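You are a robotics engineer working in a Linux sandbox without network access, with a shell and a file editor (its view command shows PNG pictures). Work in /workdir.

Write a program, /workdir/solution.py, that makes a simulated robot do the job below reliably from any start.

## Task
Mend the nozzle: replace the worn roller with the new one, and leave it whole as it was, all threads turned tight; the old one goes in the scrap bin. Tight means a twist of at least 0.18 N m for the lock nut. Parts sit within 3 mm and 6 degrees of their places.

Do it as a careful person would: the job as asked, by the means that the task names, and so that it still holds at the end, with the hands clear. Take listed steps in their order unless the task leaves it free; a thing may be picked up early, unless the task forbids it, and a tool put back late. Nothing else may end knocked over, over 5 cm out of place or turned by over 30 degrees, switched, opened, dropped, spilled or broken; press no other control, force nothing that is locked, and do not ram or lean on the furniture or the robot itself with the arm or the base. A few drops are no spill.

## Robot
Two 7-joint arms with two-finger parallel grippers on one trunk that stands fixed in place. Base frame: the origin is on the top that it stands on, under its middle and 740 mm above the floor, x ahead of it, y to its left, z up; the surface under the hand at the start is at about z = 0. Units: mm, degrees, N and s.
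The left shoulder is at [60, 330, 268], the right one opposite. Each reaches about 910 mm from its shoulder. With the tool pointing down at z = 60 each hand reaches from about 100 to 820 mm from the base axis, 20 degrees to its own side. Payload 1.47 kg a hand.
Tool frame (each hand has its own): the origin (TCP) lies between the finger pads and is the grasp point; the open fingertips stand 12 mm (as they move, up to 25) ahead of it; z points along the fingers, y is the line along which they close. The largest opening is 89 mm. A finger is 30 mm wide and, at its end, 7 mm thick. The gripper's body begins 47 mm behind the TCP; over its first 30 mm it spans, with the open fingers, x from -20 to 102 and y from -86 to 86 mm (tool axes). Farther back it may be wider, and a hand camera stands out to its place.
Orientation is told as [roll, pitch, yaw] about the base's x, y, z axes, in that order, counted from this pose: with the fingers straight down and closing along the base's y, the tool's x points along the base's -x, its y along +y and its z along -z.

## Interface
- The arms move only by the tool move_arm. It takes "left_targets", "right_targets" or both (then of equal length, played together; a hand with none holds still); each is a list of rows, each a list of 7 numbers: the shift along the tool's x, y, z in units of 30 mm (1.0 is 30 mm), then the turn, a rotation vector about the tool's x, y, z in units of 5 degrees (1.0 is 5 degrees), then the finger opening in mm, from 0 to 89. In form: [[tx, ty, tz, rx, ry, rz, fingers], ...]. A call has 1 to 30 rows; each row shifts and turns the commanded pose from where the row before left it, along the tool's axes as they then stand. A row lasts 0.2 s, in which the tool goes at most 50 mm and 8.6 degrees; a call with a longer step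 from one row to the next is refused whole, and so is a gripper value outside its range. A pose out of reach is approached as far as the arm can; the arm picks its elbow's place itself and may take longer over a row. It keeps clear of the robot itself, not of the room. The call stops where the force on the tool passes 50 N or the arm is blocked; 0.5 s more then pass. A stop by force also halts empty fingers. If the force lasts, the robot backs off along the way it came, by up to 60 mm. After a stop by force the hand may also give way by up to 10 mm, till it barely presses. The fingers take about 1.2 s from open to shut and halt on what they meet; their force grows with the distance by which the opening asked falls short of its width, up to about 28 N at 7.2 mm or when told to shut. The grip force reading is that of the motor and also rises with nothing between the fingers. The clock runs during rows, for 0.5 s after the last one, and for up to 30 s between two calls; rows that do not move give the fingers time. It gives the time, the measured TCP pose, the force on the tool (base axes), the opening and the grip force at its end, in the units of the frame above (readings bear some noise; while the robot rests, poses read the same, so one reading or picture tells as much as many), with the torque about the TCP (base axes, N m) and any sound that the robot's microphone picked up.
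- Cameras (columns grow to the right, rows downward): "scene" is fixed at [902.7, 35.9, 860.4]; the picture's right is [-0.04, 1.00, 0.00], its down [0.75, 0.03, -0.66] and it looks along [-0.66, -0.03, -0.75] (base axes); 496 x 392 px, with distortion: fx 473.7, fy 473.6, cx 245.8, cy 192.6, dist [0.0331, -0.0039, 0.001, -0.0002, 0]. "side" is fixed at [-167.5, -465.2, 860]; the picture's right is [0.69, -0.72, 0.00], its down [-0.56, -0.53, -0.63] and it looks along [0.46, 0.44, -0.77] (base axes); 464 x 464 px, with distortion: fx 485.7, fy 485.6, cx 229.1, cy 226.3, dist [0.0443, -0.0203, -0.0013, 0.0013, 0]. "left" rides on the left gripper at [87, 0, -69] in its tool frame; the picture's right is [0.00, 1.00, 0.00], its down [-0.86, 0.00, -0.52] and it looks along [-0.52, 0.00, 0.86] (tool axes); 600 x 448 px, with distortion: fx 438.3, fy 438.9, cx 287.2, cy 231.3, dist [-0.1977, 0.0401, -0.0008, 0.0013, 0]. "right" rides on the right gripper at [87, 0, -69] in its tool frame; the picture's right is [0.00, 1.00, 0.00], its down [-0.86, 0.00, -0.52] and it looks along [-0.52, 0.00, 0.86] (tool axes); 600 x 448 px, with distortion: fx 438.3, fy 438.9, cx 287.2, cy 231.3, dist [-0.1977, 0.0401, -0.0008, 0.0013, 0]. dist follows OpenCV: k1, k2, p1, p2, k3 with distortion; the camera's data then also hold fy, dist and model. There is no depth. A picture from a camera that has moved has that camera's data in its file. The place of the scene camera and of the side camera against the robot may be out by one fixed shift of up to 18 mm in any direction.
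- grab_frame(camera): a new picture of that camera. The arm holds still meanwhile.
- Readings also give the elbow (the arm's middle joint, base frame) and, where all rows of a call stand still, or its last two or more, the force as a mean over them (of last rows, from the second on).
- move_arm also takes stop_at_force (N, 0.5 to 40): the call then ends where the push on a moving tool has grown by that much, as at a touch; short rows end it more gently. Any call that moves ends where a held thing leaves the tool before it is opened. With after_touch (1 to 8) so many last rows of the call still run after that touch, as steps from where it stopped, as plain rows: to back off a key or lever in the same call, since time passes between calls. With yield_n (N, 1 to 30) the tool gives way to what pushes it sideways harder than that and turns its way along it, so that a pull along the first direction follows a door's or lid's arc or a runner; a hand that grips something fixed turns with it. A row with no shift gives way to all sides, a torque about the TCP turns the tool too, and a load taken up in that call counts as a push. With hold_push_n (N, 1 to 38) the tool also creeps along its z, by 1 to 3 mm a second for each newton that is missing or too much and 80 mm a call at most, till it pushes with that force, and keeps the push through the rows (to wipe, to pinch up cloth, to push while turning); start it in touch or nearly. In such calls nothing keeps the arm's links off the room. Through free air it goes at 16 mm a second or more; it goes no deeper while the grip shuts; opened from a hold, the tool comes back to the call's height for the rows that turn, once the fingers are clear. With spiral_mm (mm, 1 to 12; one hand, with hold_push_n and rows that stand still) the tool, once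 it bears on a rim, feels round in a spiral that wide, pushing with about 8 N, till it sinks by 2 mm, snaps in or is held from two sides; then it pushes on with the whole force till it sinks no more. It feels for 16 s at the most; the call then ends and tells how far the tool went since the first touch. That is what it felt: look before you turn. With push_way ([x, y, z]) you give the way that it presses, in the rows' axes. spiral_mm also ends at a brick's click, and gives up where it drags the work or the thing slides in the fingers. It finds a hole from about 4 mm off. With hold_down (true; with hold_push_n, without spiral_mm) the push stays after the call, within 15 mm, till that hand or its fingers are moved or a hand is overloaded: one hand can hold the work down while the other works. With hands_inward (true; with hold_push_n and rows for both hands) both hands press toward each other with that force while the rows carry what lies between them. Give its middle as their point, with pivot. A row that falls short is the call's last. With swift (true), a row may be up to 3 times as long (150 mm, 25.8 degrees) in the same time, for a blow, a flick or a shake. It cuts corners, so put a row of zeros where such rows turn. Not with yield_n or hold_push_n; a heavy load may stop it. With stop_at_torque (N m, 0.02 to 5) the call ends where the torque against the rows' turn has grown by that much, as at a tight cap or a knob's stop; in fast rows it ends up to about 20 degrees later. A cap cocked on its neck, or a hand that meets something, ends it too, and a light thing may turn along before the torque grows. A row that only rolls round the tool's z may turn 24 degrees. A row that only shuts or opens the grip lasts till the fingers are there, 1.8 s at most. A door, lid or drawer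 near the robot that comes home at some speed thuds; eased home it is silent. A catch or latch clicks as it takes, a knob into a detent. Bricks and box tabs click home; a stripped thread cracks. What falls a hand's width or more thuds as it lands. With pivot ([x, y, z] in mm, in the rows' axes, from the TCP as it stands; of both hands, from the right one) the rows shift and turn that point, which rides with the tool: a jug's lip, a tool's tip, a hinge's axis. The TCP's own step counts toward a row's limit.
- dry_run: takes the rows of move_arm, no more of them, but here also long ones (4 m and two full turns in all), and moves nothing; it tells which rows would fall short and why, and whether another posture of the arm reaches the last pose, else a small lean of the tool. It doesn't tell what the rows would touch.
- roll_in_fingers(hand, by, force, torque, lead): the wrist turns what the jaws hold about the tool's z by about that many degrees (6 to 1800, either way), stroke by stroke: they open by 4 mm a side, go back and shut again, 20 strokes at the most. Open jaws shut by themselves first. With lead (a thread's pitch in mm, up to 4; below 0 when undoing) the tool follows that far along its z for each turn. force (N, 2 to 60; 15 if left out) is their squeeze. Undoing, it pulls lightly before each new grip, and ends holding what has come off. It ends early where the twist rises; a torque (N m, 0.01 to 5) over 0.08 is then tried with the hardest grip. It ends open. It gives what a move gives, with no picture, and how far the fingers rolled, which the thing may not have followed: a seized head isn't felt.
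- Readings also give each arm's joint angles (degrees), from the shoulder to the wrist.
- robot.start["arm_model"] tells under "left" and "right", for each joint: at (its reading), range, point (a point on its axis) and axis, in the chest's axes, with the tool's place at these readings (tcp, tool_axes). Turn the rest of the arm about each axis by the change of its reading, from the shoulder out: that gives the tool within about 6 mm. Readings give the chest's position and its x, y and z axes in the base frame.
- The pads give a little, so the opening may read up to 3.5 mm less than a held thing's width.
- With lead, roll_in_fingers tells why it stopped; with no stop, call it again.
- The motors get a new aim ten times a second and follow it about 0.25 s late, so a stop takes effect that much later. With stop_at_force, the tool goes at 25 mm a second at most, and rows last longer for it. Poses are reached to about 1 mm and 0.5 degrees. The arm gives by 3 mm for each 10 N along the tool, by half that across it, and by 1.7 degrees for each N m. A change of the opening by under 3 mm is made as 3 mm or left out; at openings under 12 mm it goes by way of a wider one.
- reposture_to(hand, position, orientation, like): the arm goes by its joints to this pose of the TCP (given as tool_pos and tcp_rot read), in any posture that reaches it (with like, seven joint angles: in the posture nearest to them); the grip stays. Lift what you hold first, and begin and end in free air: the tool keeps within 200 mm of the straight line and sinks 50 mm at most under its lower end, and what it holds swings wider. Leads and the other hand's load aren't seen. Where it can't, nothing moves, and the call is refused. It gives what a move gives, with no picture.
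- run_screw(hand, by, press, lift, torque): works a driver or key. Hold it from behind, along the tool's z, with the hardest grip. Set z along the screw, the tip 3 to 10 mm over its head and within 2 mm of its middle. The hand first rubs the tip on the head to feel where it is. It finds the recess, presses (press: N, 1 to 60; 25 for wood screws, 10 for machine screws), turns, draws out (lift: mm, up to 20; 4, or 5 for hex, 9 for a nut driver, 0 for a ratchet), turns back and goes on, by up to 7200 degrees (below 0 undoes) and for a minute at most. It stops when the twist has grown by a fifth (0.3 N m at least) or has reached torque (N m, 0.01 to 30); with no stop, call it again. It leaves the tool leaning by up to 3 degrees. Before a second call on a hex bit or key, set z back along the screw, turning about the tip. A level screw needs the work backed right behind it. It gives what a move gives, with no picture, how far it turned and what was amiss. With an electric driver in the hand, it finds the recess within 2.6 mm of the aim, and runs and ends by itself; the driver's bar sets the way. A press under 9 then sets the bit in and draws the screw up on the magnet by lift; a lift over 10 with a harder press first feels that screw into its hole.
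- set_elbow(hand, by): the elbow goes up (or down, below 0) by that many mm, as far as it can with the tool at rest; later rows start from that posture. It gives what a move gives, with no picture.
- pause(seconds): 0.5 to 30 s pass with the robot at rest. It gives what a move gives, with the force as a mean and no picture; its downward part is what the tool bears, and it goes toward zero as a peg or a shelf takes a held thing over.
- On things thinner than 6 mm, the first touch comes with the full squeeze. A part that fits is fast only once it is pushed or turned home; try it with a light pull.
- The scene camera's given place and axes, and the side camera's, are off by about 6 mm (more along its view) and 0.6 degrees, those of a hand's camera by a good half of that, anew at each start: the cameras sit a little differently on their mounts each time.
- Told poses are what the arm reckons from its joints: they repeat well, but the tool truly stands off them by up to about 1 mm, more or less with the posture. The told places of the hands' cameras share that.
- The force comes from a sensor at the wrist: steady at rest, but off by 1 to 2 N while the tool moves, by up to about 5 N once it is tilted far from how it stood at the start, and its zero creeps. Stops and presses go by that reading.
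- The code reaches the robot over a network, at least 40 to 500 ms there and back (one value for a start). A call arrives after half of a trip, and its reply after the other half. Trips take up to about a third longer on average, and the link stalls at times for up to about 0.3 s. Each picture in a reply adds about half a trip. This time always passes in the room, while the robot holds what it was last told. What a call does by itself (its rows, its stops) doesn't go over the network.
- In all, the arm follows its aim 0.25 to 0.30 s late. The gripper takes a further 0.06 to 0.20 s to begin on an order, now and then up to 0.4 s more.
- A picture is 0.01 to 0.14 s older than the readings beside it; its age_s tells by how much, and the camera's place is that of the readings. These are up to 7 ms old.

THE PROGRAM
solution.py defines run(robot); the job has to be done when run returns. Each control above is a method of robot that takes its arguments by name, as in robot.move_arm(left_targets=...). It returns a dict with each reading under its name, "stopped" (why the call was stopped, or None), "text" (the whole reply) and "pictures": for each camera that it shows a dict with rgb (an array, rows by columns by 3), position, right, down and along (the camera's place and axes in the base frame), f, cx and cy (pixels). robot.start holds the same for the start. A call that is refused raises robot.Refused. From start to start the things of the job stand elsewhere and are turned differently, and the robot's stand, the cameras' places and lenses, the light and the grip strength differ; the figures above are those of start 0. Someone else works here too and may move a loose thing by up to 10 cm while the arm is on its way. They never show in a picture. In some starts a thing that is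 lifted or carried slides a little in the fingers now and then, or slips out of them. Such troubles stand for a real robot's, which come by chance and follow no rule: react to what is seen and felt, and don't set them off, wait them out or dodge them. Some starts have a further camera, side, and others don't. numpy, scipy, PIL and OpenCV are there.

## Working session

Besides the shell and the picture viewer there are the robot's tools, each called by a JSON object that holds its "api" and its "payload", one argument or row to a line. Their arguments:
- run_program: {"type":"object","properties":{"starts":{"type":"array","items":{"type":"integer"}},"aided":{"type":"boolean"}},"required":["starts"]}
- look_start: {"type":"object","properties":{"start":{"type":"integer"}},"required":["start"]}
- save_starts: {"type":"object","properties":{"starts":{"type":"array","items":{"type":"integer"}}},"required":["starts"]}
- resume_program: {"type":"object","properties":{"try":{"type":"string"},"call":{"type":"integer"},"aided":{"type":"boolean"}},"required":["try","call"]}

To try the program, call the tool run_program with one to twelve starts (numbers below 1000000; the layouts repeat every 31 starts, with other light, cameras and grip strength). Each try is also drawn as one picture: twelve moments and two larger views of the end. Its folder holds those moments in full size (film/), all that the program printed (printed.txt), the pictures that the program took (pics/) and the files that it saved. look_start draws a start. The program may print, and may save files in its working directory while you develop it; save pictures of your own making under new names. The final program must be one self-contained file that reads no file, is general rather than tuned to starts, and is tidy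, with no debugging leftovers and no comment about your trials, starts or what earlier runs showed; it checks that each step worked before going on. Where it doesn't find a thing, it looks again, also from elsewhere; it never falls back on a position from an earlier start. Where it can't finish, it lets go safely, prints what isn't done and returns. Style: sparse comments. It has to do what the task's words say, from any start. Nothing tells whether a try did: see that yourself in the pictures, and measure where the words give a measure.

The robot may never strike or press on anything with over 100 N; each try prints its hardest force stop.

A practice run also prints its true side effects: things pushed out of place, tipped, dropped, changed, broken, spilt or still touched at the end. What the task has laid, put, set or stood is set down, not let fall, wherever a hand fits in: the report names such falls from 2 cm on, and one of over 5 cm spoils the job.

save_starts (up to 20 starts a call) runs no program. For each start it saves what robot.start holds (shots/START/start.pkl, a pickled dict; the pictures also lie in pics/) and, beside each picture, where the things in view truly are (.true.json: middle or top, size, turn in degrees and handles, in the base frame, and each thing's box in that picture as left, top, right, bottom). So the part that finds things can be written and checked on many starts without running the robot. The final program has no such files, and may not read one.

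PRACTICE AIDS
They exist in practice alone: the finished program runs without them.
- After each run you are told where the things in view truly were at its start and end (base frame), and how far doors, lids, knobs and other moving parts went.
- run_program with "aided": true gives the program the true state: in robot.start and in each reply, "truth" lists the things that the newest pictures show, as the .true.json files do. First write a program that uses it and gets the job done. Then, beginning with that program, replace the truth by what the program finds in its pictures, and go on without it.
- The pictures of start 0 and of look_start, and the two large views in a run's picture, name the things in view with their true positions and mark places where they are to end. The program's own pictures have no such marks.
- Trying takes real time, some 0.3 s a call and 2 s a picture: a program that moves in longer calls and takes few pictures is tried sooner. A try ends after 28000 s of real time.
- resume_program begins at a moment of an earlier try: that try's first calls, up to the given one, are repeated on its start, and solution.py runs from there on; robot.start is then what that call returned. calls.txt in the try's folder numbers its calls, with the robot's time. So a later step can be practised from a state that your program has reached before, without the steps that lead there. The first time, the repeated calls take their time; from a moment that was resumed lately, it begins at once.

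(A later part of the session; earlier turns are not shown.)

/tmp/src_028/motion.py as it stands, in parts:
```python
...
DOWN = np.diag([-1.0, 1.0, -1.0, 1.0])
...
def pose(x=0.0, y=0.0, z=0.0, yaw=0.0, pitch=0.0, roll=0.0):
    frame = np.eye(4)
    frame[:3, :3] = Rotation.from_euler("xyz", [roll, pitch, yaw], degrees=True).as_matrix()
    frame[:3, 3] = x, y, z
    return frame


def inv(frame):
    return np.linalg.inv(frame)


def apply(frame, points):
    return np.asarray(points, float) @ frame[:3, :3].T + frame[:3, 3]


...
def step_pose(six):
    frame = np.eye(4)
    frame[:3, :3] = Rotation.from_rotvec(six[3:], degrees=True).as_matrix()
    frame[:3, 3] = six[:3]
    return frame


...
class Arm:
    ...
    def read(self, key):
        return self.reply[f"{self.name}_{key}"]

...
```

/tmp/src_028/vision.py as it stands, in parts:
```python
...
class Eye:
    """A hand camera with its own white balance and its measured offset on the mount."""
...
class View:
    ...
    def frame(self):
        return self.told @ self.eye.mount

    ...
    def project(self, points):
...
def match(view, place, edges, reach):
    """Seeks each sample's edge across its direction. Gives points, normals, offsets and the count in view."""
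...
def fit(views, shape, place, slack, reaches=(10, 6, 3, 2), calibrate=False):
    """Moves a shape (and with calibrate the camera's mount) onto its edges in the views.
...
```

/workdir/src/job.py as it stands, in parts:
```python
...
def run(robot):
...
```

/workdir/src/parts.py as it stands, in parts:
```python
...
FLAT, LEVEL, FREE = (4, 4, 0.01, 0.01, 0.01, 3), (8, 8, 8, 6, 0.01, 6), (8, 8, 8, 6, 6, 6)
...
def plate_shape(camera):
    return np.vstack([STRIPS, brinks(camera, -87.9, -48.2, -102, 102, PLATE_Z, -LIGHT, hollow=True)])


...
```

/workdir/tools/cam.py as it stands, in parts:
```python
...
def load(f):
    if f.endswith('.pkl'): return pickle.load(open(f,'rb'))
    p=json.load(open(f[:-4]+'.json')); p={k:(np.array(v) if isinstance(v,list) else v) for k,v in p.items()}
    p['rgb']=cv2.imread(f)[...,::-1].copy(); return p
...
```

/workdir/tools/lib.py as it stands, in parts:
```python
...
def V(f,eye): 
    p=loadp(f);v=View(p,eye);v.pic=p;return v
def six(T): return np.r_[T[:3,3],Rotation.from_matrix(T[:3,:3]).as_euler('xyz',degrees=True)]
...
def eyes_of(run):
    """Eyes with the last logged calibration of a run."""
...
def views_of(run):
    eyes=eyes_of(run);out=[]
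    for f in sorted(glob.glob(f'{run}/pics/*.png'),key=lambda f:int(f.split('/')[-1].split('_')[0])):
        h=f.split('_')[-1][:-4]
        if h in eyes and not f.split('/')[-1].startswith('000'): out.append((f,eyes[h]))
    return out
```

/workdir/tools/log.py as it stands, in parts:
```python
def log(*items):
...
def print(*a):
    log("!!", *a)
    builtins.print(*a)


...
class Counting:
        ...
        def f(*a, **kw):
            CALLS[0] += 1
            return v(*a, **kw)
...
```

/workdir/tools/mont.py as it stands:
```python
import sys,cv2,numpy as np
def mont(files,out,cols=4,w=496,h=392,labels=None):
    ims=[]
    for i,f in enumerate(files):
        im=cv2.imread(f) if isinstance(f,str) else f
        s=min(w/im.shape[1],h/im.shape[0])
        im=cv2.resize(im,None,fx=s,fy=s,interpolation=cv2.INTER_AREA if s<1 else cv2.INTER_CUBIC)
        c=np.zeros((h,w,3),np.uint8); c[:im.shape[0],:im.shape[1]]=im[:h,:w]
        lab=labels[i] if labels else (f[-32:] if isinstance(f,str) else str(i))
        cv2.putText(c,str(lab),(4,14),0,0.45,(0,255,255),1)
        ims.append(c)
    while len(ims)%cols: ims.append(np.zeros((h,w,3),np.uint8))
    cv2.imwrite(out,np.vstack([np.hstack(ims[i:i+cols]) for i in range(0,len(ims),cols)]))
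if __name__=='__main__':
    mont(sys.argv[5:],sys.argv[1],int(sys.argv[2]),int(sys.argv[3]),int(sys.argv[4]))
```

{"api": "run_program", "payload": {
  "starts": [11,12,14,15,16,18,19,20,3,4,8,9]
}}

```text
start 11: the program ran to its end; ended at 1015 s after 483 calls; force stops 0; side effects: none; picture: runs/029_start11/film.png
truly, at the start (base frame, mm): new roller middle [292.0, -359.0, 22.0], turned -41.0 degrees; sole plate middle [306.0, -30.0, 45.0], turned -90.0 degrees; lock nut middle [352.0, 46.0, 46.0], turned -90.0 degrees; lock nut middle [352.0, -106.0, 46.0], turned -90.0 degrees; worn roller middle [284.0, -30.0, 36.0], turned -90.0 degrees; scrap bin top [265.0, 295.0, 8.0], turned -90.0 degrees; turbo nozzle middle [338.0, -30.0, 31.0], turned -90.0 degrees; leaflet middle [600.0, 0.0, 133.0], turned -81.0 degrees; scrap bin middle [265.0, 295.0, 35.0], turned -90.0 degrees
truly, at the end (base frame, mm): new roller middle [284.0, -31.0, 36.0], turned 90.0 degrees; sole plate middle [304.0, -31.0, 45.0], turned -90.0 degrees; lock nut middle [351.0, 45.0, 46.0], turned -112.0 degrees; lock nut middle [351.0, -107.0, 46.0], turned -122.0 degrees; worn roller middle [265.0, 297.0, 28.0], turned -90.0 degrees; scrap bin top [265.0, 295.0, 8.0], turned -90.0 degrees; scrap bin middle [265.0, 295.0, 35.0], turned -90.0 degrees
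The nozzle is mended.

start 12: the program ran to its end; ended at 1062 s after 484 calls; force stops 0; side effects: none; picture: runs/029_start12/film.png
truly, at the start (base frame, mm): new roller middle [203.0, -161.0, 24.0], turned -8.0 degrees; sole plate middle [306.0, 70.0, 45.0], turned -90.0 degrees; lock nut middle [352.0, 146.0, 46.0], turned -90.0 degrees; lock nut middle [352.0, -6.0, 46.0], turned -90.0 degrees; worn roller middle [284.0, 70.0, 36.0], turned -90.0 degrees; scrap bin top [265.0, 395.0, 8.0], turned -90.0 degrees; turbo nozzle middle [339.0, 70.0, 31.0], turned -90.0 degrees; leaflet middle [608.0, 52.0, 133.0], turned -87.0 degrees; scrap bin middle [265.0, 395.0, 35.0], turned -90.0 degrees
truly, at the end (base frame, mm): new roller middle [283.0, 71.0, 36.0], turned 90.0 degrees; sole plate middle [304.0, 70.0, 45.0], turned -90.0 degrees; lock nut middle [351.0, 146.0, 46.0], turned 163.0 degrees; lock nut middle [351.0, -6.0, 46.0], turned 65.0 degrees; worn roller middle [265.0, 393.0, 28.0], turned 90.0 degrees; scrap bin top [265.0, 395.0, 8.0], turned -90.0 degrees; scrap bin middle [265.0, 395.0, 35.0], turned -90.0 degrees
The nozzle is mended.

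start 14: the program ran to its end; ended at 991 s after 464 calls; force stops 0; side effects: none; picture: runs/029_start14/film.png
truly, at the start (base frame, mm): new roller middle [312.0, -261.0, 22.0], turned -39.0 degrees; sole plate middle [306.0, 70.0, 45.0], turned -90.0 degrees; lock nut middle [352.0, 146.0, 46.0], turned -90.0 degrees; lock nut middle [352.0, -6.0, 46.0], turned -90.0 degrees; worn roller middle [284.0, 70.0, 36.0], turned -90.0 degrees; scrap bin top [265.0, 395.0, 8.0], turned -90.0 degrees; turbo nozzle middle [339.0, 70.0, 31.0], turned -90.0 degrees; leaflet middle [604.0, 14.0, 133.0], turned -95.0 degrees; scrap bin middle [265.0, 395.0, 35.0], turned -90.0 degrees
truly, at the end (base frame, mm): new roller middle [283.0, 69.0, 36.0], turned 90.0 degrees; sole plate middle [304.0, 69.0, 45.0], turned -90.0 degrees; lock nut middle [351.0, 145.0, 46.0], turned -111.0 degrees; lock nut middle [351.0, -7.0, 46.0], turned -106.0 degrees; worn roller middle [265.0, 393.0, 28.0], turned 90.0 degrees; scrap bin top [265.0, 395.0, 8.0], turned -90.0 degrees; scrap bin middle [265.0, 395.0, 35.0], turned -90.0 degrees
The nozzle is mended.

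start 15: the program ran to its end; ended at 1567 s after 701 calls; force stops 0; side effects: none; picture: runs/029_start15/film.png
truly, at the start (base frame, mm): new roller middle [266.0, -304.0, 20.0], turned 85.0 degrees; sole plate middle [306.0, 70.0, 45.0], turned -90.0 degrees; lock nut middle [352.0, 146.0, 46.0], turned -90.0 degrees; lock nut middle [352.0, -6.0, 46.0], turned -90.0 degrees; worn roller middle [284.0, 70.0, 36.0], turned -90.0 degrees; scrap bin top [265.0, 395.0, 8.0], turned -90.0 degrees; turbo nozzle middle [339.0, 70.0, 31.0], turned -90.0 degrees; leaflet middle [571.0, 87.0, 133.0], turned -92.0 degrees; scrap bin middle [265.0, 395.0, 35.0], turned -90.0 degrees
truly, at the end (base frame, mm): new roller middle [284.0, 70.0, 36.0], turned 89.0 degrees; sole plate middle [305.0, 70.0, 45.0], turned -91.0 degrees; lock nut middle [353.0, 145.0, 46.0], turned -6.0 degrees; lock nut middle [351.0, -7.0, 46.0], turned 72.0 degrees; worn roller middle [265.0, 393.0, 28.0], turned 90.0 degrees; scrap bin top [265.0, 395.0, 8.0], turned -90.0 degrees; scrap bin middle [265.0, 395.0, 35.0], turned -90.0 degrees
Setback: the sole plate doesn't find its studs.
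Setback: the sole plate doesn't find its studs.
Setback: the fingers missed the sole plate.
Setback: the sole plate doesn't find its studs.
Setback: the sole plate doesn't find its studs.
Setback: the sole plate doesn't find its studs.
Setback: the sole plate doesn't find its studs.
Setback: the sole plate doesn't find its studs.
Setback: the sole plate doesn't find its studs.
The nozzle is mended.

start 16: the program ran to its end; ended at 1110 s after 499 calls; force stops 0; side effects: none; picture: runs/029_start16/film.png
truly, at the start (base frame, mm): new roller middle [225.0, -295.0, 24.0], turned -43.0 degrees; sole plate middle [306.0, 20.0, 45.0], turned -90.0 degrees; lock nut middle [352.0, 96.0, 46.0], turned -90.0 degrees; lock nut middle [352.0, -56.0, 46.0], turned -90.0 degrees; worn roller middle [284.0, 20.0, 36.0], turned -90.0 degrees; scrap bin top [265.0, 345.0, 8.0], turned -90.0 degrees; leaflet middle [585.0, -2.0, 133.0], turned -93.0 degrees; turbo nozzle middle [339.0, 20.0, 31.0], turned -90.0 degrees; scrap bin middle [265.0, 345.0, 35.0], turned -90.0 degrees
truly, at the end (base frame, mm): new roller middle [283.0, 21.0, 36.0], turned -90.0 degrees; sole plate middle [304.0, 21.0, 45.0], turned -90.0 degrees; lock nut middle [351.0, 97.0, 46.0], turned 70.0 degrees; lock nut middle [351.0, -55.0, 46.0], turned 39.0 degrees; worn roller middle [266.0, 343.0, 28.0], turned 90.0 degrees; scrap bin top [265.0, 345.0, 8.0], turned -90.0 degrees; scrap bin middle [265.0, 345.0, 35.0], turned -90.0 degrees
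Setback: the right hand was held up (out of reach).
The nozzle is mended.

start 18: the program ran to its end; ended at 966 s after 500 calls; force stops 0; side effects: none; picture: runs/029_start18/film.png
truly, at the start (base frame, mm): new roller middle [316.0, -445.0, 22.0], turned -146.0 degrees; sole plate middle [306.0, -130.0, 45.0], turned -90.0 degrees; lock nut middle [352.0, -54.0, 46.0], turned -90.0 degrees; lock nut middle [352.0, -206.0, 46.0], turned -90.0 degrees; worn roller middle [284.0, -130.0, 36.0], turned -90.0 degrees; scrap bin top [265.0, 195.0, 8.0], turned -90.0 degrees; leaflet middle [609.0, -150.0, 133.0], turned -100.0 degrees; turbo nozzle middle [339.0, -130.0, 31.0], turned -90.0 degrees; scrap bin middle [265.0, 195.0, 35.0], turned -90.0 degrees
truly, at the end (base frame, mm): new roller middle [283.0, -131.0, 36.0], turned 90.0 degrees; sole plate middle [304.0, -130.0, 45.0], turned -90.0 degrees; lock nut middle [351.0, -55.0, 46.0], turned 166.0 degrees; lock nut middle [351.0, -207.0, 46.0], turned 70.0 degrees; worn roller middle [267.0, 197.0, 28.0], turned -90.0 degrees; scrap bin top [265.0, 195.0, 8.0], turned -90.0 degrees; scrap bin middle [265.0, 195.0, 35.0], turned -90.0 degrees
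The nozzle is mended.

start 19: the program ran to its end; ended at 946 s after 482 calls; force stops 0; side effects: none; picture: runs/029_start19/film.png
truly, at the start (base frame, mm): new roller middle [292.0, -336.0, 23.0], turned 31.0 degrees; sole plate middle [306.0, -30.0, 45.0], turned -90.0 degrees; lock nut middle [352.0, 46.0, 46.0], turned -90.0 degrees; lock nut middle [352.0, -106.0, 46.0], turned -90.0 degrees; worn roller middle [284.0, -30.0, 36.0], turned -90.0 degrees; scrap bin top [265.0, 295.0, 8.0], turned -90.0 degrees; leaflet middle [574.0, 60.0, 133.0], turned -92.0 degrees; turbo nozzle middle [338.0, -30.0, 31.0], turned -90.0 degrees; scrap bin middle [265.0, 295.0, 35.0], turned -90.0 degrees
truly, at the end (base frame, mm): new roller middle [284.0, -30.0, 36.0], turned 90.0 degrees; sole plate middle [304.0, -29.0, 45.0], turned -90.0 degrees; lock nut middle [351.0, 47.0, 46.0], turned -106.0 degrees; lock nut middle [351.0, -105.0, 46.0], turned 52.0 degrees; worn roller middle [265.0, 296.0, 28.0], turned -90.0 degrees; scrap bin top [265.0, 295.0, 8.0], turned -90.0 degrees; scrap bin middle [265.0, 295.0, 35.0], turned -90.0 degrees
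Setback: the fingers can't get at the sole plate.
The nozzle is mended.

start 20: the program ran to its end; ended at 490 s after 239 calls; force stops 0; side effects: none; picture: runs/029_start20/film.png
truly, at the start (base frame, mm): new roller middle [339.0, -344.0, 22.0], turned 21.0 degrees; sole plate middle [306.0, -130.0, 45.0], turned -90.0 degrees; lock nut middle [352.0, -54.0, 46.0], turned -90.0 degrees; lock nut middle [352.0, -206.0, 46.0], turned -90.0 degrees; worn roller middle [284.0, -130.0, 36.0], turned -90.0 degrees; scrap bin top [265.0, 195.0, 8.0], turned -90.0 degrees; leaflet middle [600.0, -107.0, 133.0], turned -85.0 degrees; turbo nozzle middle [338.0, -130.0, 31.0], turned -90.0 degrees; scrap bin middle [265.0, 195.0, 35.0], turned -90.0 degrees
truly, at the end (base frame, mm): new roller middle [339.0, -344.0, 22.0], turned 21.0 degrees; sole plate middle [305.0, -130.0, 45.0], turned -89.0 degrees; lock nut middle [388.0, 57.0, 9.0], turned -57.0 degrees; lock nut middle [176.0, -84.0, 9.0], turned -44.0 degrees; worn roller middle [284.0, -130.0, 36.0], turned -89.0 degrees; scrap bin top [265.0, 195.0, 8.0], turned -90.0 degrees; scrap bin middle [265.0, 195.0, 35.0], turned -90.0 degrees
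Setback: there is no room to put the sole plate down.
Setback: there is no room to put the sole plate down.
Setback: there is no room to put the sole plate down.
Setback: there is no room to put the sole plate down.
Setback: there is no room to put the sole plate down.
Setback: there is no room to put the sole plate down.
Setback: there is no room to put the sole plate down.
Setback: there is no room to put the sole plate down.
Setback: there is no room to put the sole plate down.
Setback: there is no room to put the sole plate down.
Setback: there is no room to put the sole plate down.
Setback: there is no room to put the sole plate down.
Setback: there is no room to put the sole plate down.
Setback: there is no room to put the sole plate down.
Not done: taking off the sole plate, scrapping the worn roller, putting in the new roller, putting back the sole plate, tightening the right lock nut, tightening the left lock nut.

start 3: the program ran to its end; ended at 1048 s after 523 calls; force stops 0; side effects: none; picture: runs/029_start3/film.png
truly, at the start (base frame, mm): new roller middle [146.0, -141.0, 20.0], turned -101.0 degrees; sole plate middle [306.0, -130.0, 45.0], turned -90.0 degrees; lock nut middle [352.0, -54.0, 46.0], turned -90.0 degrees; lock nut middle [352.0, -206.0, 46.0], turned -90.0 degrees; worn roller middle [284.0, -130.0, 36.0], turned -90.0 degrees; scrap bin top [265.0, 195.0, 8.0], turned -90.0 degrees; leaflet middle [592.0, -260.0, 133.0], turned -79.0 degrees; turbo nozzle middle [338.0, -130.0, 31.0], turned -90.0 degrees; scrap bin middle [265.0, 195.0, 35.0], turned -90.0 degrees
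truly, at the end (base frame, mm): new roller middle [282.0, -130.0, 36.0], turned -90.0 degrees; sole plate middle [304.0, -129.0, 45.0], turned -90.0 degrees; lock nut middle [351.0, -54.0, 46.0], turned -107.0 degrees; lock nut middle [351.0, -206.0, 46.0], turned 66.0 degrees; worn roller middle [269.0, 197.0, 28.0], turned -90.0 degrees; scrap bin top [265.0, 195.0, 8.0], turned -90.0 degrees; scrap bin middle [265.0, 195.0, 35.0], turned -90.0 degrees
Setback: the sole plate slipped out of the fingers.
Setback: the new roller slipped out of the fingers.
The nozzle is mended.

start 4: the program ran to its end; ended at 1157 s after 509 calls; force stops 0; side effects: none; picture: runs/029_start4/film.png
truly, at the start (base frame, mm): new roller middle [231.0, -198.0, 24.0], turned 45.0 degrees; sole plate middle [306.0, 70.0, 45.0], turned -90.0 degrees; lock nut middle [352.0, 146.0, 46.0], turned -90.0 degrees; lock nut middle [352.0, -6.0, 46.0], turned -90.0 degrees; worn roller middle [284.0, 70.0, 36.0], turned -90.0 degrees; scrap bin top [265.0, 395.0, 8.0], turned -90.0 degrees; leaflet middle [589.0, -41.0, 133.0], turned -94.0 degrees; scrap bin middle [265.0, 395.0, 35.0], turned -90.0 degrees; turbo nozzle middle [339.0, 70.0, 31.0], turned -90.0 degrees
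truly, at the end (base frame, mm): new roller middle [284.0, 70.0, 36.0], turned 90.0 degrees; sole plate middle [305.0, 70.0, 45.0], turned -91.0 degrees; lock nut middle [352.0, 146.0, 46.0], turned 118.0 degrees; lock nut middle [351.0, -6.0, 46.0], turned 51.0 degrees; worn roller middle [266.0, 393.0, 28.0], turned 90.0 degrees; scrap bin top [265.0, 395.0, 8.0], turned -90.0 degrees; scrap bin middle [265.0, 395.0, 35.0], turned -90.0 degrees
The nozzle is mended.

start 8: the program ran to its end; ended at 978 s after 480 calls; force stops 0; side effects: none; picture: runs/029_start8/film.png
truly, at the start (base frame, mm): new roller middle [226.0, -470.0, 24.0], turned 162.0 degrees; sole plate middle [306.0, -130.0, 45.0], turned -90.0 degrees; lock nut middle [352.0, -54.0, 46.0], turned -90.0 degrees; lock nut middle [352.0, -206.0, 46.0], turned -90.0 degrees; worn roller middle [284.0, -130.0, 36.0], turned -90.0 degrees; leaflet middle [603.0, -71.0, 133.0], turned -97.0 degrees; turbo nozzle middle [339.0, -130.0, 31.0], turned -90.0 degrees; scrap bin middle [265.0, 195.0, 35.0], turned -90.0 degrees
truly, at the end (base frame, mm): new roller middle [284.0, -130.0, 36.0], turned -90.0 degrees; sole plate middle [305.0, -129.0, 45.0], turned -90.0 degrees; lock nut middle [352.0, -54.0, 46.0], turned -32.0 degrees; lock nut middle [351.0, -206.0, 46.0], turned 58.0 degrees; worn roller middle [266.0, 197.0, 28.0], turned -90.0 degrees; scrap bin middle [265.0, 195.0, 35.0], turned -90.0 degrees
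The nozzle is mended.

start 9: the program ran to its end; ended at 1113 s after 500 calls; force stops 0; side effects: none; picture: runs/029_start9/film.png
truly, at the start (base frame, mm): new roller middle [297.0, -286.0, 21.0], turned 102.0 degrees; sole plate middle [306.0, 70.0, 45.0], turned -90.0 degrees; lock nut middle [352.0, 146.0, 46.0], turned -90.0 degrees; lock nut middle [352.0, -6.0, 46.0], turned -90.0 degrees; worn roller middle [284.0, 70.0, 36.0], turned -90.0 degrees; scrap bin top [265.0, 395.0, 8.0], turned -90.0 degrees; leaflet middle [581.0, 3.0, 133.0], turned -89.0 degrees; scrap bin middle [265.0, 395.0, 35.0], turned -90.0 degrees; turbo nozzle middle [339.0, 70.0, 31.0], turned -90.0 degrees
truly, at the end (base frame, mm): new roller middle [283.0, 70.0, 36.0], turned -90.0 degrees; sole plate middle [305.0, 71.0, 45.0], turned -90.0 degrees; lock nut middle [351.0, 146.0, 46.0], turned -107.0 degrees; lock nut middle [351.0, -6.0, 46.0], turned 69.0 degrees; worn roller middle [266.0, 394.0, 28.0], turned 90.0 degrees; scrap bin top [265.0, 395.0, 8.0], turned -90.0 degrees; scrap bin middle [265.0, 395.0, 35.0], turned -90.0 degrees
Setback: the fingers can't get at the new roller.
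The nozzle is mended.
```

```bash
cd /workdir; cat > tools/show.sh <<'EOF'
#!/bin/bash
grep -v "^cal\|^elbow\|^pull\|^hover" /workdir/runs/$1/log.txt | sed 's/lock nut/nut/g; s/stopped in row.*//' | cut -c1-${2:-190}
EOF
chmod +x tools/show.sh; tools/show.sh 029_start15 | sed -n '/== putting in the new/,/== putting back/p'; grep "^cal" runs/029_start15/log.txt;  tools/show.sh 029_start15 | grep "shell\|worn\|park sole"
```

```text
== putting in the new roller 577.9 call 271
loc sole plate <189.4 68.1 -33.8 / 0.1 -0 0> 1
shell <350.8 69 -0 / -0 -0 0> 1
pick sole plate [l t599 p 189.6 67.7 31.9 F -0 0 0 T -0.03 -0.06 0 w18.0] 30.7
held sole plate <-0.8 -2.1 3.8 / -0.4 -0.5 -0.3> 0.8
plate 21.59 [l t612 p 351.3 70 83.6 F -1 0 1 T -0.1 -0.11 -0.02 w13.9 STOP]
spiral 3.63 [l t616 p 352.4 68.7 65.5 F -1 0 3 T 0 -0.09 0 w13.9 STOP]
!! Setback: the sole plate doesn't find its studs.
park sole plate 9.98 [l t628 p 187.1 69.2 38 F -0 0 -0 T -0.03 -0.15 0 w13.9 STOP] <186 68 -34 / 0 0 0> 0.73 0.5 (102 -11.8 -42.4 164.4 -18.2 26.1 -13.2)
loc sole plate <186.4 69.9 -33.5 / 0.1 -0 -0.4> 1
shell <351.2 68.6 -0 / -0 -0 -0.5> 1
pick sole plate [l t655 p 185.9 69.8 31.8 F -0 0 0 T -0.04 -0.08 0 w18.4] 30.98
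held sole plate <-0.6 -2.1 3.5 / -0.4 -0.4 0.1> 0.79
plate 3.68 [l t671 p 353 69.8 65.7 F -1 0 1 T -0.16 -0.13 -0.01 w13.9 STOP]
spiral 3.39 [l t686 p 354.6 70 65.4 F -0 -1 6 T 0.08 -0.09 0.04 w13.9 STOP]
!! Setback: the sole plate doesn't find its studs.
park sole plate 3.48 [l t698 p 187.3 73.3 31.5 F -0 0 1 T 0.19 -0.18 -0.02 w13.9 STOP] <186 72 -34 / 0 0 0> 0.8 0.4 (101.1 -10.7 -42.2 165.6 -17.2 23.5 -14.4)
loc sole plate <185.7 73.3 -33.8 / 0.1 -0 0.1> 1
shell <352 70.6 -0 / -0 -0 0> 1
pick sole plate [l t725 p 185.9 72.9 30.9 F -0 0 1 T -0.02 -0.1 0.01 w17.7] 30.67
!! Setback: the fingers missed the sole plate.
loc sole plate <173.4 14.2 -33.4 / 0.2 0 0.9> 1
shell <351.9 70.7 -0 / -0 -0 0.1> 1
pick sole plate [l t753 p 173.9 13.8 31.1 F -0 -0 0 T 0.01 -0.1 0.01 w18.0] 31.05
held sole plate <-0.6 -1.9 3.3 / -0.4 -0.4 -0.1> 0.78
plate 17.16 [l t767 p 352.4 71.4 78.6 F 0 -1 0 T -0.08 -0.15 0.04 w13.9 STOP]
spiral 3.77 [l t775 p 354.2 70.4 65.2 F -0 -2 5 T 0 -0.09 0.1 w13.9 STOP]
!! Setback: the sole plate doesn't find its studs.
park sole plate 3.56 [l t786 p 187.4 21 31 F -0 -1 0 T -0.05 -0.15 0.03 w13.9 STOP] <186 20 -34 / 0 0 0> 1.19 0.54 (104.9 -0.2 -37.5 156.6 0.7 24 -23.1)
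loc sole plate <186.3 21.5 -32.7 / 0.1 -0 0.1> 1
shell <352 70.2 -0 / -0 -0 -0.2> 1
pick sole plate [l t810 p 186.1 21.3 32.2 F -0 0 0 T -0.02 -0.09 0.02 w17.7] 31.84
held sole plate <-0.7 -1.5 2.6 / -0.4 -0.4 -0.1> 0.8
plate 14.82 [l t824 p 352.8 71.2 77.1 F 1 -2 -0 T -0.19 -0.14 0.05 w13.9 STOP]
spiral 3.02 [l t842 p 352.5 68.1 65.3 F -1 0 6 T -0.11 -0.1 -0.41 w13.9]
!! Setback: the sole plate doesn't find its studs.
park sole plate 3.12 [l t854 p 187.1 21.3 31.4 F -1 2 4 T -0.35 -0.21 -0.06 w13.9 STOP] <186 20 -34 / 0 0 0> 0.83 0.78 (115.7 -0.2 -48.2 156.4 0.4 24.4 -22.6)
loc sole plate <186.4 21.5 -32.1 / -0 -0 0.1> 1
shell <350.6 69.2 -0 / -0 -0 0.2> 1
pick sole plate [l t877 p 186.8 21.2 33.2 F -0 0 0 T -0.02 -0.11 0.02 w17.7] 32.44
held sole plate <-0.6 -1.3 2.2 / -0.3 -0.4 -0.1> 0.78
plate 10.05 [l t890 p 352 69.1 73.2 F 0 -1 -1 T -0.06 -0.17 -0.03 w13.9 STOP]
spiral 3.16 [l t908 p 352.2 67.9 66.3 F -0 0 6 T 0.22 -0.23 -0.6 w14.5]
!! Setback: the sole plate doesn't find its studs.
park sole plate 3.75 [l t920 p 186.5 21 32.9 F -0 0 -1 T -0.02 -0.14 0.02 w13.9 STOP] <186 20 -34 / 0 0 0> 0.84 0.72 (135.3 -1.4 -68.2 156.4 -2.2 24.6 -20.8)
loc sole plate <185.3 22.2 -34.3 / 0.1 -0 0> 1
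shell <351 69.6 -0 / -0 -0 0.4> 1
pick sole plate [l t943 p 185 22 30.1 F -0 -0 0 T 0 -0.08 0.03 w18.0] 30.23
held sole plate <-0.6 -2.7 4.2 / -0.4 -0.4 -0.1> 0.78
plate 17.32 [l t956 p 352.1 71.1 78.4 F 0 -1 1 T -0.12 -0.22 0.06 w13.9 STOP]
spiral 3.33 [l t975 p 350.9 68.3 64.4 F -1 1 6 T 0.22 -0.25 0.36 w13.9]
!! Setback: the sole plate doesn't find its studs.
park sole plate 4.01 [l t986 p 186.6 26.3 31.1 F -0 0 -0 T -0.07 -0.11 0.01 w13.9 STOP] <186 24 -34 / 0 0 0> 0.86 0.45 (150.7 -10.6 -88.3 156.8 -24.2 25.9 -5.5)
loc sole plate <185.4 26.4 -33.8 / 0 -0 -0.1> 1
shell <350.4 68.8 -0 / -0 -0 -0> 1
pick sole plate [l t1010 p 185.9 26 31.1 F -1 0 0 T -0.02 -0.11 0.03 w17.7] 30.73
held sole plate <-0.5 -1.7 3.7 / -0.3 -0.4 -0.1> 0.79
plate 21.76 [l t1023 p 351 69.6 82.8 F -1 0 1 T -0.04 -0.09 0.01 w13.9 STOP]
spiral 4.05 [l t1027 p 352.4 67.7 65.1 F -0 0 3 T -0.29 -0.07 0 w13.9 STOP]
!! Setback: the sole plate doesn't find its studs.
park sole plate 4.16 [l t1039 p 186.5 29.1 31.2 F -0 0 -0 T -0.03 -0.11 0.03 w13.9 STOP] <186 28 -34 / 0 0 0> 0.86 0.63 (150.7 -17.3 -90.6 156.1 -36.4 29.2 3.4)
loc sole plate <185.3 30.5 -33.7 / 0.1 -0 0.3> 1
shell <350.3 69.1 -0 / -0 -0 -0.1> 1
pick sole plate [l t1064 p 185.9 30.1 31.3 F -0 0 1 T -0.04 -0.07 0.02 w17.7] 30.83
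held sole plate <-0.6 -2 3.8 / -0.3 -0.3 -0.1> 0.78
plate 21.86 [l t1077 p 351.4 70.5 83.1 F -1 0 1 T -0.08 -0.11 0 w13.9 STOP]
spiral 3.74 [l t1081 p 352.6 69.1 65 F -1 1 4 T 0.14 0.05 0.03 w13.9 STOP]
!! Setback: the sole plate doesn't find its studs.
park sole plate 3.75 [l t1093 p 186.9 33.6 31 F -0 0 -0 T -0.07 -0.14 0.02 w13.9 STOP] <186 32 -34 / 0 0 0> 0.86 0.7 (103.4 -2.7 -37.6 159 -2.4 23.5 -22.1)
loc sole plate <185.6 33.7 -33.4 / -0 0 -0.2> 1
shell <350.4 69.6 -0 / -0 -0 -0> 1
pick sole plate [l t1118 p 185.2 33.7 31.1 F -0 0 1 T -0.06 -0.08 0.02 w17.7] 31.08
held sole plate <-0.7 -2 3.2 / -0.3 -0.5 -0.1> 0.78
plate 17.36 [l t1130 p 351 71 78.8 F -0 -0 1 T -0.05 -0.16 -0.01 w13.9 STOP]
spiral 2.95 [l t1149 p 352.6 69 64.4 F 0 1 6 T 0.04 -0.14 -0.67 w14.5]
loc sole plate <349.7 68.4 0.3 / -0.1 0 -0.1> 1
== putting back the sole plate 1157.4 call 503
cal left <351.5 69.4 -0 / -0 -0 -0.1> 0.96 <-1.7 0.5 -12.4 / 0.3 -0 -0>
cal right <352.7 69.2 -0 / -0 -0 -0.1> 0.99 <2.1 0.7 -0.5 / 0.1 0.2 0.1>
park sole plate 1.11 [l t438 p 190.5 67.4 33 F -1 1 1 T 0.23 -0.17 0 w13.9 STOP] <190 68 -34 / 0 0 0> 3.93 0.32 (91.9 -8.6 -31.1 164.4 -11.3 23.6 -18.7)
loc worn roller <282.5 69 35.2 / 0.2 -0 -0.2> 0.92
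worn [l t480 p 282.7 68.5 51.7 F -1 -0 1 T -0.05 -0.06 -0.01 w39.6]
held worn roller <-0.3 0 4.2 / -0.1 -0 -0.1> 0.54
held worn roller <0.1 0 0.4 / -0.4 0 0.1> 0.56
loc worn roller <263.9 392.6 27.1 / 0 0 0> 0.87
== scrapping the worn roller 511.4 call 238
shell <351.5 67.7 0 / -0 0 -0.3> 1
shell <350.8 69 -0 / -0 -0 0> 1
park sole plate 9.98 [l t628 p 187.1 69.2 38 F -0 0 -0 T -0.03 -0.15 0 w13.9 STOP] <186 68 -34 / 0 0 0> 0.73 0.5 (102 -11.8 -42.4 164.4 -18.2 26.1 -13.2)
shell <351.2 68.6 -0 / -0 -0 -0.5> 1
park sole plate 3.48 [l t698 p 187.3 73.3 31.5 F -0 0 1 T 0.19 -0.18 -0.02 w13.9 STOP] <186 72 -34 / 0 0 0> 0.8 0.4 (101.1 -10.7 -42.2 165.6 -17.2 23.5 -14.4)
shell <352 70.6 -0 / -0 -0 0> 1
shell <351.9 70.7 -0 / -0 -0 0.1> 1
park sole plate 3.56 [l t786 p 187.4 21 31 F -0 -1 0 T -0.05 -0.15 0.03 w13.9 STOP] <186 20 -34 / 0 0 0> 1.19 0.54 (104.9 -0.2 -37.5 156.6 0.7 24 -23.1)
shell <352 70.2 -0 / -0 -0 -0.2> 1
park sole plate 3.12 [l t854 p 187.1 21.3 31.4 F -1 2 4 T -0.35 -0.21 -0.06 w13.9 STOP] <186 20 -34 / 0 0 0> 0.83 0.78 (115.7 -0.2 -48.2 156.4 0.4 24.4 -22.6)
shell <350.6 69.2 -0 / -0 -0 0.2> 1
park sole plate 3.75 [l t920 p 186.5 21 32.9 F -0 0 -1 T -0.02 -0.14 0.02 w13.9 STOP] <186 20 -34 / 0 0 0> 0.84 0.72 (135.3 -1.4 -68.2 156.4 -2.2 24.6 -20.8)
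shell <351 69.6 -0 / -0 -0 0.4> 1
park sole plate 4.01 [l t986 p 186.6 26.3 31.1 F -0 0 -0 T -0.07 -0.11 0.01 w13.9 STOP] <186 24 -34 / 0 0 0> 0.86 0.45 (150.7 -10.6 -88.3 156.8 -24.2 25.9 -5.5)
shell <350.4 68.8 -0 / -0 -0 -0> 1
park sole plate 4.16 [l t1039 p 186.5 29.1 31.2 F -0 0 -0 T -0.03 -0.11 0.03 w13.9 STOP] <186 28 -34 / 0 0 0> 0.86 0.63 (150.7 -17.3 -90.6 156.1 -36.4 29.2 3.4)
shell <350.3 69.1 -0 / -0 -0 -0.1> 1
park sole plate 3.75 [l t1093 p 186.9 33.6 31 F -0 0 -0 T -0.07 -0.14 0.02 w13.9 STOP] <186 32 -34 / 0 0 0> 0.86 0.7 (103.4 -2.7 -37.6 159 -2.4 23.5 -22.1)
shell <350.4 69.6 -0 / -0 -0 -0> 1
```

```bash
cd /workdir; tools/show.sh 029_start20 | head -20;  tools/show.sh 029_start16 | grep -B6 -A6 "^!! Set"; tools/show.sh 029_start19 | grep -B3 -A4 "^!! Set"; tools/show.sh 029_start9 | grep -B4 -A6 "^!! Set"
```

```text
== looking the nozzle over 61.8 call 33
loc nut <351.2 -205.8 48.6 / -1.3 -1 -29.8> 0.87
park nut -0.8 [r t223 p 172.6 -80.4 30.5 F 0 -0 0 T 0.05 -0.01 0.01 w25.3 STOP] <176 -84 12.1 / 0 0 45> 5.38 0.2 (31.4 -13 40.2 167.9 20.9 23.5 -83.3)
loc nut <175.3 -83.4 12.1 / 0 -0 0> 0.99
== taking off the right nut 232.3 call 106
loc nut <350.6 -53.4 48.5 / -1.6 -0.5 15.4> 0.87
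park nut -0.61 [r t391 p 385.5 60.9 30.5 F -0 -0 0 T 0.05 -0.02 0.02 w25.3 STOP] <388 56 12.1 / 0 0 30> 3.16 0.36 (-12.3 59 71.9 114.3 -65.8 62.8 -29.3)
loc nut <387 56.8 11.9 / -0 -0 0> 0.92
== taking off the left nut 409.9 call 181
loc sole plate <350.7 -129.3 -0 / -0.1 0 0.5> 1
!! Setback: there is no room to put the sole plate down.
loc sole plate <350.9 -129.2 0.1 / -0.1 0 0.5> 1
!! Setback: there is no room to put the sole plate down.
loc sole plate <350.7 -128.7 -0.2 / 0.3 -0 0.5> 1
!! Setback: there is no room to put the sole plate down.
loc sole plate <350.7 -128.8 -0.9 / 0.2 0 0.5> 1
!! Setback: there is no room to put the sole plate down.
loc sole plate <350.6 -128.9 -0.7 / 0.1 -0 0.5> 1
!! Setback: there is no room to put the sole plate down.
loc sole plate <350.8 -128.8 -0.5 / 0.2 -0 0.5> 1
pick nut [r t695 p 364.8 -163.4 32.4 F -0 0 -0 T -0.02 -0.02 0.01 w36.0] 31.99
held nut <0.9 -0.2 -1.9 / 0 -0.7 -0> 0.76
stud (0.1 -0.2) 1
set 3.89 [r t707 p 353.4 -50.8 79.3 F -1 -2 -1 T -0.06 -0.01 0.01 w26.0 STOP]
spiral 0.04 [r t725 p 349.8 -51.7 75.5 F -1 -0 5 T -0.12 -0.25 0.05 w26.0]
heldup [r t728 p 343.3 -50.8 97 F -0 0 -0 T 0 0 0.01 w30.8] <349.9 -51.7 100.5 / 179 -0.7 89.9> (16.8 -1.7 27.7 142.9 2.1 37.9 -47.5)
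!! Setback: the right hand was held up (out of reach).
unwind [r t730 p 343.2 -49.7 124.8 F 0 0 -0 T -0.04 0.01 0 w30.8] (17.1 -5.7 27.3 141.2 4.5 43.2 -49.3)
loc nut <351.3 -56.6 55.2 / -1 0.4 59.3> 0.96
twists 11 0.02 (-2.3 0.5 -1.5 2.5 -1.8 5)
twists 12 -0 (19.1 16.2 9.5 18.9 30.8)
loc nut <351.7 -57.3 48.3 / -1.7 -0 0.1> 0.88
== tightening the right nut 910.7 call 412
loc sole plate <184.2 -88.9 -35.1 / 0.1 -0 0> 0.98
shell <350 -31.6 0 / 0 0 -0.1> 1
pick sole plate [r t548 p 184.4 -89 44.4 F 1 -1 -0 T 0.13 0.11 0.01 w17.6] 29.4
!! Setback: the fingers can't get at the sole plate.
loc sole plate <184.6 -89 -34.1 / 0 -0 0> 1
shell <350.2 -32 0 / 0 0 -0.1> 1
pick sole plate [r t571 p 184.4 -88.7 30.8 F 1 -1 0 T 0.12 0.15 0.02 w17.6] 30.44
held sole plate <-0.5 -0.8 1.6 / 0.7 -0.4 -0.2> 0.7
== scrapping the worn roller 525.8 call 237
loc new roller <297.1 -285.6 20.4 / -0.3 -0 11.9> 0.79
roll -25.18
pick new roller [r t550 p 295.4 -362.2 102.1 F 0 1 0 T -0.1 0.03 -0.01 w52.1] 36.93
!! Setback: the fingers can't get at the new roller.
loc new roller <297.1 -286.4 20.9 / 0 -0 11.9> 0.77
roll -25.2
pick new roller [r t568 p 299.7 -317.2 38.1 F 0 0 0 T -0.06 0.01 0.01 w52.1] 37.1
grip <3.8 -30.5 17.2 / 167.4 -0.1 -90.1>
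park new roller 0.75 [r t585 p 391.2 -318.6 38 F 0 -0 -2 T -0.03 0.03 0 w41.0 STOP] <388 -288 20 / 0 0 0> 2.39 12.6 (99.8 -30.1 -100.5 143.8 -38.7 51.7 121.2)
loc new roller <387 -287.7 19.2 / 0.3 0 0> 0.76
```

```bash
cd /workdir; for r in runs/029_* runs/026_*; do python3 - $r <<'EOF'
import sys,re
r=sys.argv[1];L=open(r+'/log.txt').read().split('\n')
cal={l.split()[1][0]:l.split('<')[-1].split('/')[0] for l in L if l.startswith('cal ')}
h=None;out=[]
for l in L:
    m=re.search(r'\[([lr]) t',l)
    if m: h=m.group(1)
    if l.startswith('held sole') or l.startswith('held lock'): out.append(f"{l[5:6]}{h} mz{cal[h].split()[2]} "+l.split('<')[1].split('/')[0])
    if l.startswith('plate ') or l.startswith('set '): out.append('g'+l.split()[1]+';')
print(r[5:],' '.join(out[:6]))
EOF
done
```

```text
029_start11 sr mz-1.9 -0.5 1.2 0.6  g18.06; lr mz-1.9 0.5 -0.1 -1.4  g0.16; ll mz-6.5 1.5 0.1 -1.7  g0.31;
029_start12 sl mz1.6 -0.4 -0.7 1.2  g18.09; lr mz-5.8 0.9 -0.1 -1.4  g0.03; ll mz1.6 1.7 0 -2  g2.64;
029_start14 sl mz6.2 -0.6 -0.3 0.9  g17.92; lr mz-6.6 0.7 0.2 -1.3  g-0.25; ll mz6.2 1.2 0.3 -1.5  g-1.62;
029_start15 sl mz-12.4 -0.8 -2.1 3.8  g21.59; sl mz-12.4 -0.6 -2.1 3.5  g3.68; sl mz-12.4 -0.6 -1.9 3.3  g17.16;
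029_start16 sl mz-2.2 -0.4 -1.3 1.6  g17.88; lr mz2.1 0.9 -0.2 -1.9  g3.89; ll mz-2.2 1 -0 -1.6  g4.19;
029_start18 sr mz-3.7 -0.4 1.1 1.3  g16.94; lr mz-3.7 0.7 -0 -1.4  g-0.01; ll mz-0.8 2.1 -0 -2.2  g3.45;
029_start19 sr mz3 -0.5 -0.8 1.6  g17.74; lr mz3 0.3 0.2 -1.4  g0.2; ll mz-2 1.2 -0.1 -1.2  g-0.07;
029_start20 
029_start3 sr mz-3.7 -0.3 0.3 0.5  g0.52; lr mz-3.7 0.4 -0 -0.6  g-0.36; ll mz-0.7 1.6 0 -0.8  g4.78;
029_start4 sl mz-0.5 -0.4 -0.8 0.6  g-0.25; lr mz-0.9 -0.7 0.2 0.2  g0.21; ll mz-0.5 1.6 0 -2  g3.2;
029_start8 sr mz0.8 -0.3 1 1.2  g-0.68; lr mz0.8 1.4 0.3 -1.4  g4.05; ll mz-3.3 1 0.2 -1.4  g0.26;
029_start9 sl mz0.5 -0.4 -0.6 -3.5  g18.17; lr mz2.7 0.7 -0.1 -1.3  g-0.25; ll mz0.5 0.9 0.1 -1.4  g3.3;
026_start1 sl mz-6.3 -0.4 -1.1 1  g17.53; lr mz1.9 -0 0.1 -0.4  g3.6; ll mz-6.3 0.8 -0.1 -1  g-0.13;
026_start10 sr mz-3.1 -0.4 1.8 3.5  g-0.62; lr mz-3.1 -0.2 0.2 -0.1  g3.48; ll mz-1.1 0.1 0.1 -1.6  g0.14;
026_start13 sr mz-0 -0.2 0.5 0.3  g18.27; lr mz-0 0.5 0.2 -0.7  g-0.81; ll mz-1.1 0.8 0.2 -1.1  g-0.08;
026_start17 sl mz-7.1 -0.5 -2.1 0.6  g18.25; lr mz-0.4 0.6 -0.1 -1.7  g0.74; ll mz-7.1 1.1 0.1 -0.8  g3.88;
026_start2 sr mz-2.8 -0.5 0.4 0.3  g0.25; lr mz-2.8 0.6 0 -1.3  g0.1; ll mz4.8 0.7 -0 -2  g0.56;
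026_start27 sl mz-2.8 -0.3 -0.6 1.2  g17.47; ll mz-2.8 0.7 -0.1 -0.4  g-0.95; ll mz-2.8 0.5 -0.2 -0.2  g-1.25;
026_start3 sr mz-3.6 -0.3 0.8 1.2  g-0.26;
026_start4 sl mz-0.7 -0.7 -1.5 2.9  g-0.05; lr mz-0.8 0.5 0.3 -0.6  g3.12;
026_start5 sl mz1.2 -0.5 -0.5 1.4  g-1.17; lr mz-2.5 0.7 0.2 -1.1  g0.62; ll mz1.2 0.2 -0.1 -0.7  g3.74;
026_start6 sr mz10.5 -0.4 0.3 1  g18; lr mz10.5 0.2 -0 -0  g-0.75; ll mz-7.6 2.1 -0 -1.7  g4.47;
026_start8 sl mz-3.3 -0.6 -0.4 0.7  g17.51; lr mz0.9 0.8 0.2 -1.6  g5.38; ll mz-3.3 1 0 -1.2  g4.48;
026_start9 sl mz0.6 -0.3 -0.2 -5.7  g18.4; lr mz2.8 0.8 0.1 -0.9  g-0.29; ll mz0.6 1.4 -0.1 -1.1  g-0.67;
```

```bash
cd /workdir; cat > /tmp/t.py <<'EOF'
exec(open('/workdir/tools/lib.py').read())
from scipy.optimize import least_squares
def study(run,h):
    eyes=eyes_of(run); eye=eyes[h]
    L=open(run+'/log.txt').read().split('\n')
    cal=[l for l in L if l.startswith('cal right')][-1]
    n=[float(x) for x in re.findall(r'-?[\d.]+',cal.split('<')[1].split('>')[0])]
    noz=pose(*n[:3],n[5])
    last=int([l for l in L if l.startswith('== looking')][0].split()[-1])
    fs=[f for f,e in views_of(run) if e is eye and int(f.split('/')[-1].split('_')[0])<=last+1]
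    views=[V(f,eye) for f in fs]
    views=[v for v in views if fit([v],plate_shape,noz,FLAT)[1]>0.7]
    ms=[match(v,noz,plate_shape(apply(inv(noz),v.frame[:3,3])),4) for v in views]
    m0=eye.mount.copy(); f0=[v.lens.copy() for v in views]
    def res(p,usef):
        eye.mount=m0@step_pose(p[:6]); mv=noz@pose(p[6],p[7],p[10]*(usef==2),p[8])@inv(noz)
        out=[]
        for v,l,(pts,nr,off,_) in zip(views,f0,ms):
            v.lens=l.copy(); 
            if usef: v.lens[0,0]*=1+p[9]/100; v.lens[1,1]*=1+p[9]/100
            out.append((v.project(apply(mv,pts))*nr).sum(1)-off)
        return np.r_[np.concatenate(out),p*0.01]
    o=f'{run[5:]} {h[0]} n{len(views)}'
    for usef in (0,1,2):
        r=least_squares(res,np.zeros(11),args=(usef,),loss='soft_l1',f_scale=0.5)
        o+=f" | mz {(m0@step_pose(r.x[:6]))[2,3]:5.1f} f{r.x[9]:5.2f} z{r.x[10]:5.2f} c{r.cost/len(r.fun):.3f}"
    print(o)
for s in [15,11,12,14,16,18,19,3,9]:
    for h in ('left','right'): study(f'runs/029_start{s}',h)
EOF
python3 /tmp/t.py
```

```text
Traceback (most recent call last):
  File "/tmp/t.py", line 29, in <module>
    for h in ('left','right'): study(f'runs/029_start{s}',h)
                               ~~~~~^^^^^^^^^^^^^^^^^^^^^^^^
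  File "/tmp/t.py", line 25, in study
    r=least_squares(res,np.zeros(11),args=(usef,),loss='soft_l1',f_scale=0.5)
  File "/tmp/t.py", line 22, in res
    return np.r_[np.concatenate(out),p*0.01]
                 ~~~~~~~~~~~~~~^^^^^
ValueError: need at least one array to concatenate
```

```bash
cd /workdir; sed -i 's/if e is eye and/if h in f and/' /tmp/t.py; python3 /tmp/t.py
```

```text
029_start15 l n7 | mz -12.3 f 0.00 z 0.00 c0.017 | mz -13.3 f 0.42 z 0.00 c0.015 | mz -12.8 f 0.45 z-0.72 c0.015
029_start15 r n3 | mz  -0.4 f 0.00 z 0.00 c0.008 | mz  -1.1 f 0.32 z 0.00 c0.008 | mz   6.3 f 0.16 z-8.20 c0.007
029_start11 l n7 | mz  -6.4 f 0.00 z 0.00 c0.023 | mz  -6.8 f 0.15 z 0.00 c0.023 | mz  -5.4 f 0.24 z-1.94 c0.022
029_start11 r n3 | mz  -1.9 f 0.00 z 0.00 c0.009 | mz  -1.4 f-0.23 z 0.00 c0.009 | mz   9.7 f-0.42 z-12.52 c0.009
029_start12 l n7 | mz   1.6 f 0.00 z 0.00 c0.033 | mz   0.9 f 0.31 z 0.00 c0.032 | mz  -1.7 f 0.13 z 3.58 c0.030
029_start12 r n3 | mz  -5.7 f 0.00 z 0.00 c0.012 | mz  -6.5 f 0.34 z 0.00 c0.012 | mz  -3.6 f 0.28 z-3.27 c0.012
029_start14 l n7 | mz   6.5 f 0.00 z 0.00 c0.022 | mz   6.7 f-0.07 z 0.00 c0.022 | mz   9.3 f 0.08 z-3.58 c0.020
029_start14 r n3 | mz  -6.5 f 0.00 z 0.00 c0.006 | mz  -6.0 f-0.22 z 0.00 c0.006 | mz  -6.1 f-0.22 z 0.10 c0.006
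029_start16 l n7 | mz  -1.8 f 0.00 z 0.00 c0.031 | mz  -2.6 f 0.36 z 0.00 c0.029 | mz   0.6 f 0.60 z-4.57 c0.026
029_start16 r n3 | mz   2.0 f 0.00 z 0.00 c0.006 | mz   1.3 f 0.29 z 0.00 c0.006 | mz  12.4 f 0.02 z-12.30 c0.006
029_start18 l n6 | mz  -0.5 f 0.00 z 0.00 c0.074 | mz   1.2 f-0.79 z 0.00 c0.071 | mz   7.5 f-0.24 z-9.00 c0.061
029_start18 r n3 | mz  -3.6 f 0.00 z 0.00 c0.005 | mz  -3.7 f 0.04 z 0.00 c0.005 | mz  -8.0 f-0.06 z 5.28 c0.004
029_start19 l n7 | mz  -2.0 f 0.00 z 0.00 c0.019 | mz  -2.7 f 0.33 z 0.00 c0.018 | mz  -1.5 f 0.41 z-1.63 c0.018
029_start19 r n3 | mz   3.2 f 0.00 z 0.00 c0.013 | mz   2.9 f 0.14 z 0.00 c0.013 | mz  19.5 f-0.21 z-18.41 c0.012
029_start3 l n6 | mz  -0.6 f 0.00 z 0.00 c0.029 | mz   0.2 f-0.39 z 0.00 c0.028 | mz  -3.8 f-0.74 z 5.74 c0.023
029_start3 r n3 | mz  -3.6 f 0.00 z 0.00 c0.005 | mz  -2.9 f-0.30 z 0.00 c0.005 | mz  -1.5 f-0.27 z-1.74 c0.005
029_start9 l n7 | mz   0.6 f 0.00 z 0.00 c0.017 | mz   0.2 f 0.16 z 0.00 c0.016 | mz  -1.0 f 0.10 z 1.63 c0.016
029_start9 r n3 | mz   2.8 f 0.00 z 0.00 c0.005 | mz   2.9 f-0.03 z 0.00 c0.005 | mz   2.7 f-0.03 z 0.14 c0.005
```

```bash
cd /workdir; cat > /tmp/t2.py <<'EOF'
exec(open('/workdir/tools/lib.py').read())
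for s in [0,1,3,4,9,10,15,17,6]:
    st=pickle.load(open(f'shots/{s}/start.pkl','rb'))
    o=str(s)
    for h in ('left','right'):
        r,p,y=st[h+'_tcp_rot']; tool=pose(*st[h+'_tool_pos'],y,p,r)@DOWN
        v=View(st['pictures'][h],Eye())
        o+=f" {six(inv(tool)@v.tool)} f{v.lens[0,0]:.0f}"
    print(o)
EOF
python3 /tmp/t2.py; grep -n "held sole" -B3 runs/029_start15/log.txt | head -8; grep -n "grab" runs/029_start15/calls.txt | awk '{print $0}' | sed -n '38,52p'
```

```text
0 [-0.34 -0.19  0.05 -0.17 -0.04 -0.03] f438 [-0.76  0.18 -0.37 -0.13 -0.05 -0.02] f438
1 [-0.07 -0.38  0.14  0.01  0.03 -0.01] f438 [-0.32 -0.21 -0.43 -0.01 -0.02  0.01] f438
3 [-1.06  0.16 -0.22 -0.   -0.11  0.03] f438 [-0.67  0.39 -0.49  0.01 -0.16  0.03] f438
4 [-0.1   0.18  0.05 -0.04 -0.16  0.08] f438 [-0.14 -0.09 -0.6  -0.09 -0.1   0.03] f438
9 [-0.16  0.   -0.07  0.04 -0.05  0.03] f438 [-0.08 -0.27 -0.28  0.04  0.01 -0.02] f438
10 [-0.37 -0.17 -0.22  0.05 -0.14  0.  ] f438 [-0.37 -0.59 -0.52  0.06 -0.14  0.08] f438
15 [-1.71 -0.21  2.88  0.08 -0.01 -0.02] f438 [-0.09 -0.22 -0.32  0.04 -0.08  0.02] f438
17 [-0.64 -0.09  0.05 -0.07  0.06  0.  ] f438 [-0.51  0.3  -0.39 -0.03  0.07  0.03] f438
6 [-0.49  0.24  0.02  0.03  0.01 -0.01] f438 [-0.31  0.66 -0.21 -0.04 -0.01 -0.04] f438
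56-shell <350.8 69 -0 / -0 -0 0> 1
57-hover sole plate (-0.4 0.6 -0.4) 0.74
58-pick sole plate [l t599 p 189.6 67.7 31.9 F -0 0 0 T -0.03 -0.06 0 w18.0] 30.7
59:held sole plate <-0.8 -2.1 3.8 / -0.4 -0.5 -0.3> 0.8
--
65-shell <351.2 68.6 -0 / -0 -0 -0.5> 1
66-hover sole plate (-0.6 0.4 -0.6) 0.72
67-pick sole plate [l t655 p 185.9 69.8 31.8 F -0 0 0 T -0.04 -0.08 0 w18.4] 30.98
236:236 508.9 s grab_frame
238:238 511.6 s grab_frame
241:241 516.8 s grab_frame
243:243 519.5 s grab_frame
245:245 524.0 s grab_frame
249:249 530.9 s grab_frame
255:255 547.1 s grab_frame
269:269 575.4 s grab_frame
271:271 578.1 s grab_frame
273:273 581.4 s grab_frame
276:276 586.7 s grab_frame
278:278 588.7 s grab_frame
281:281 593.7 s grab_frame
286:286 607.3 s grab_frame
299:299 639.0 s grab_frame
```

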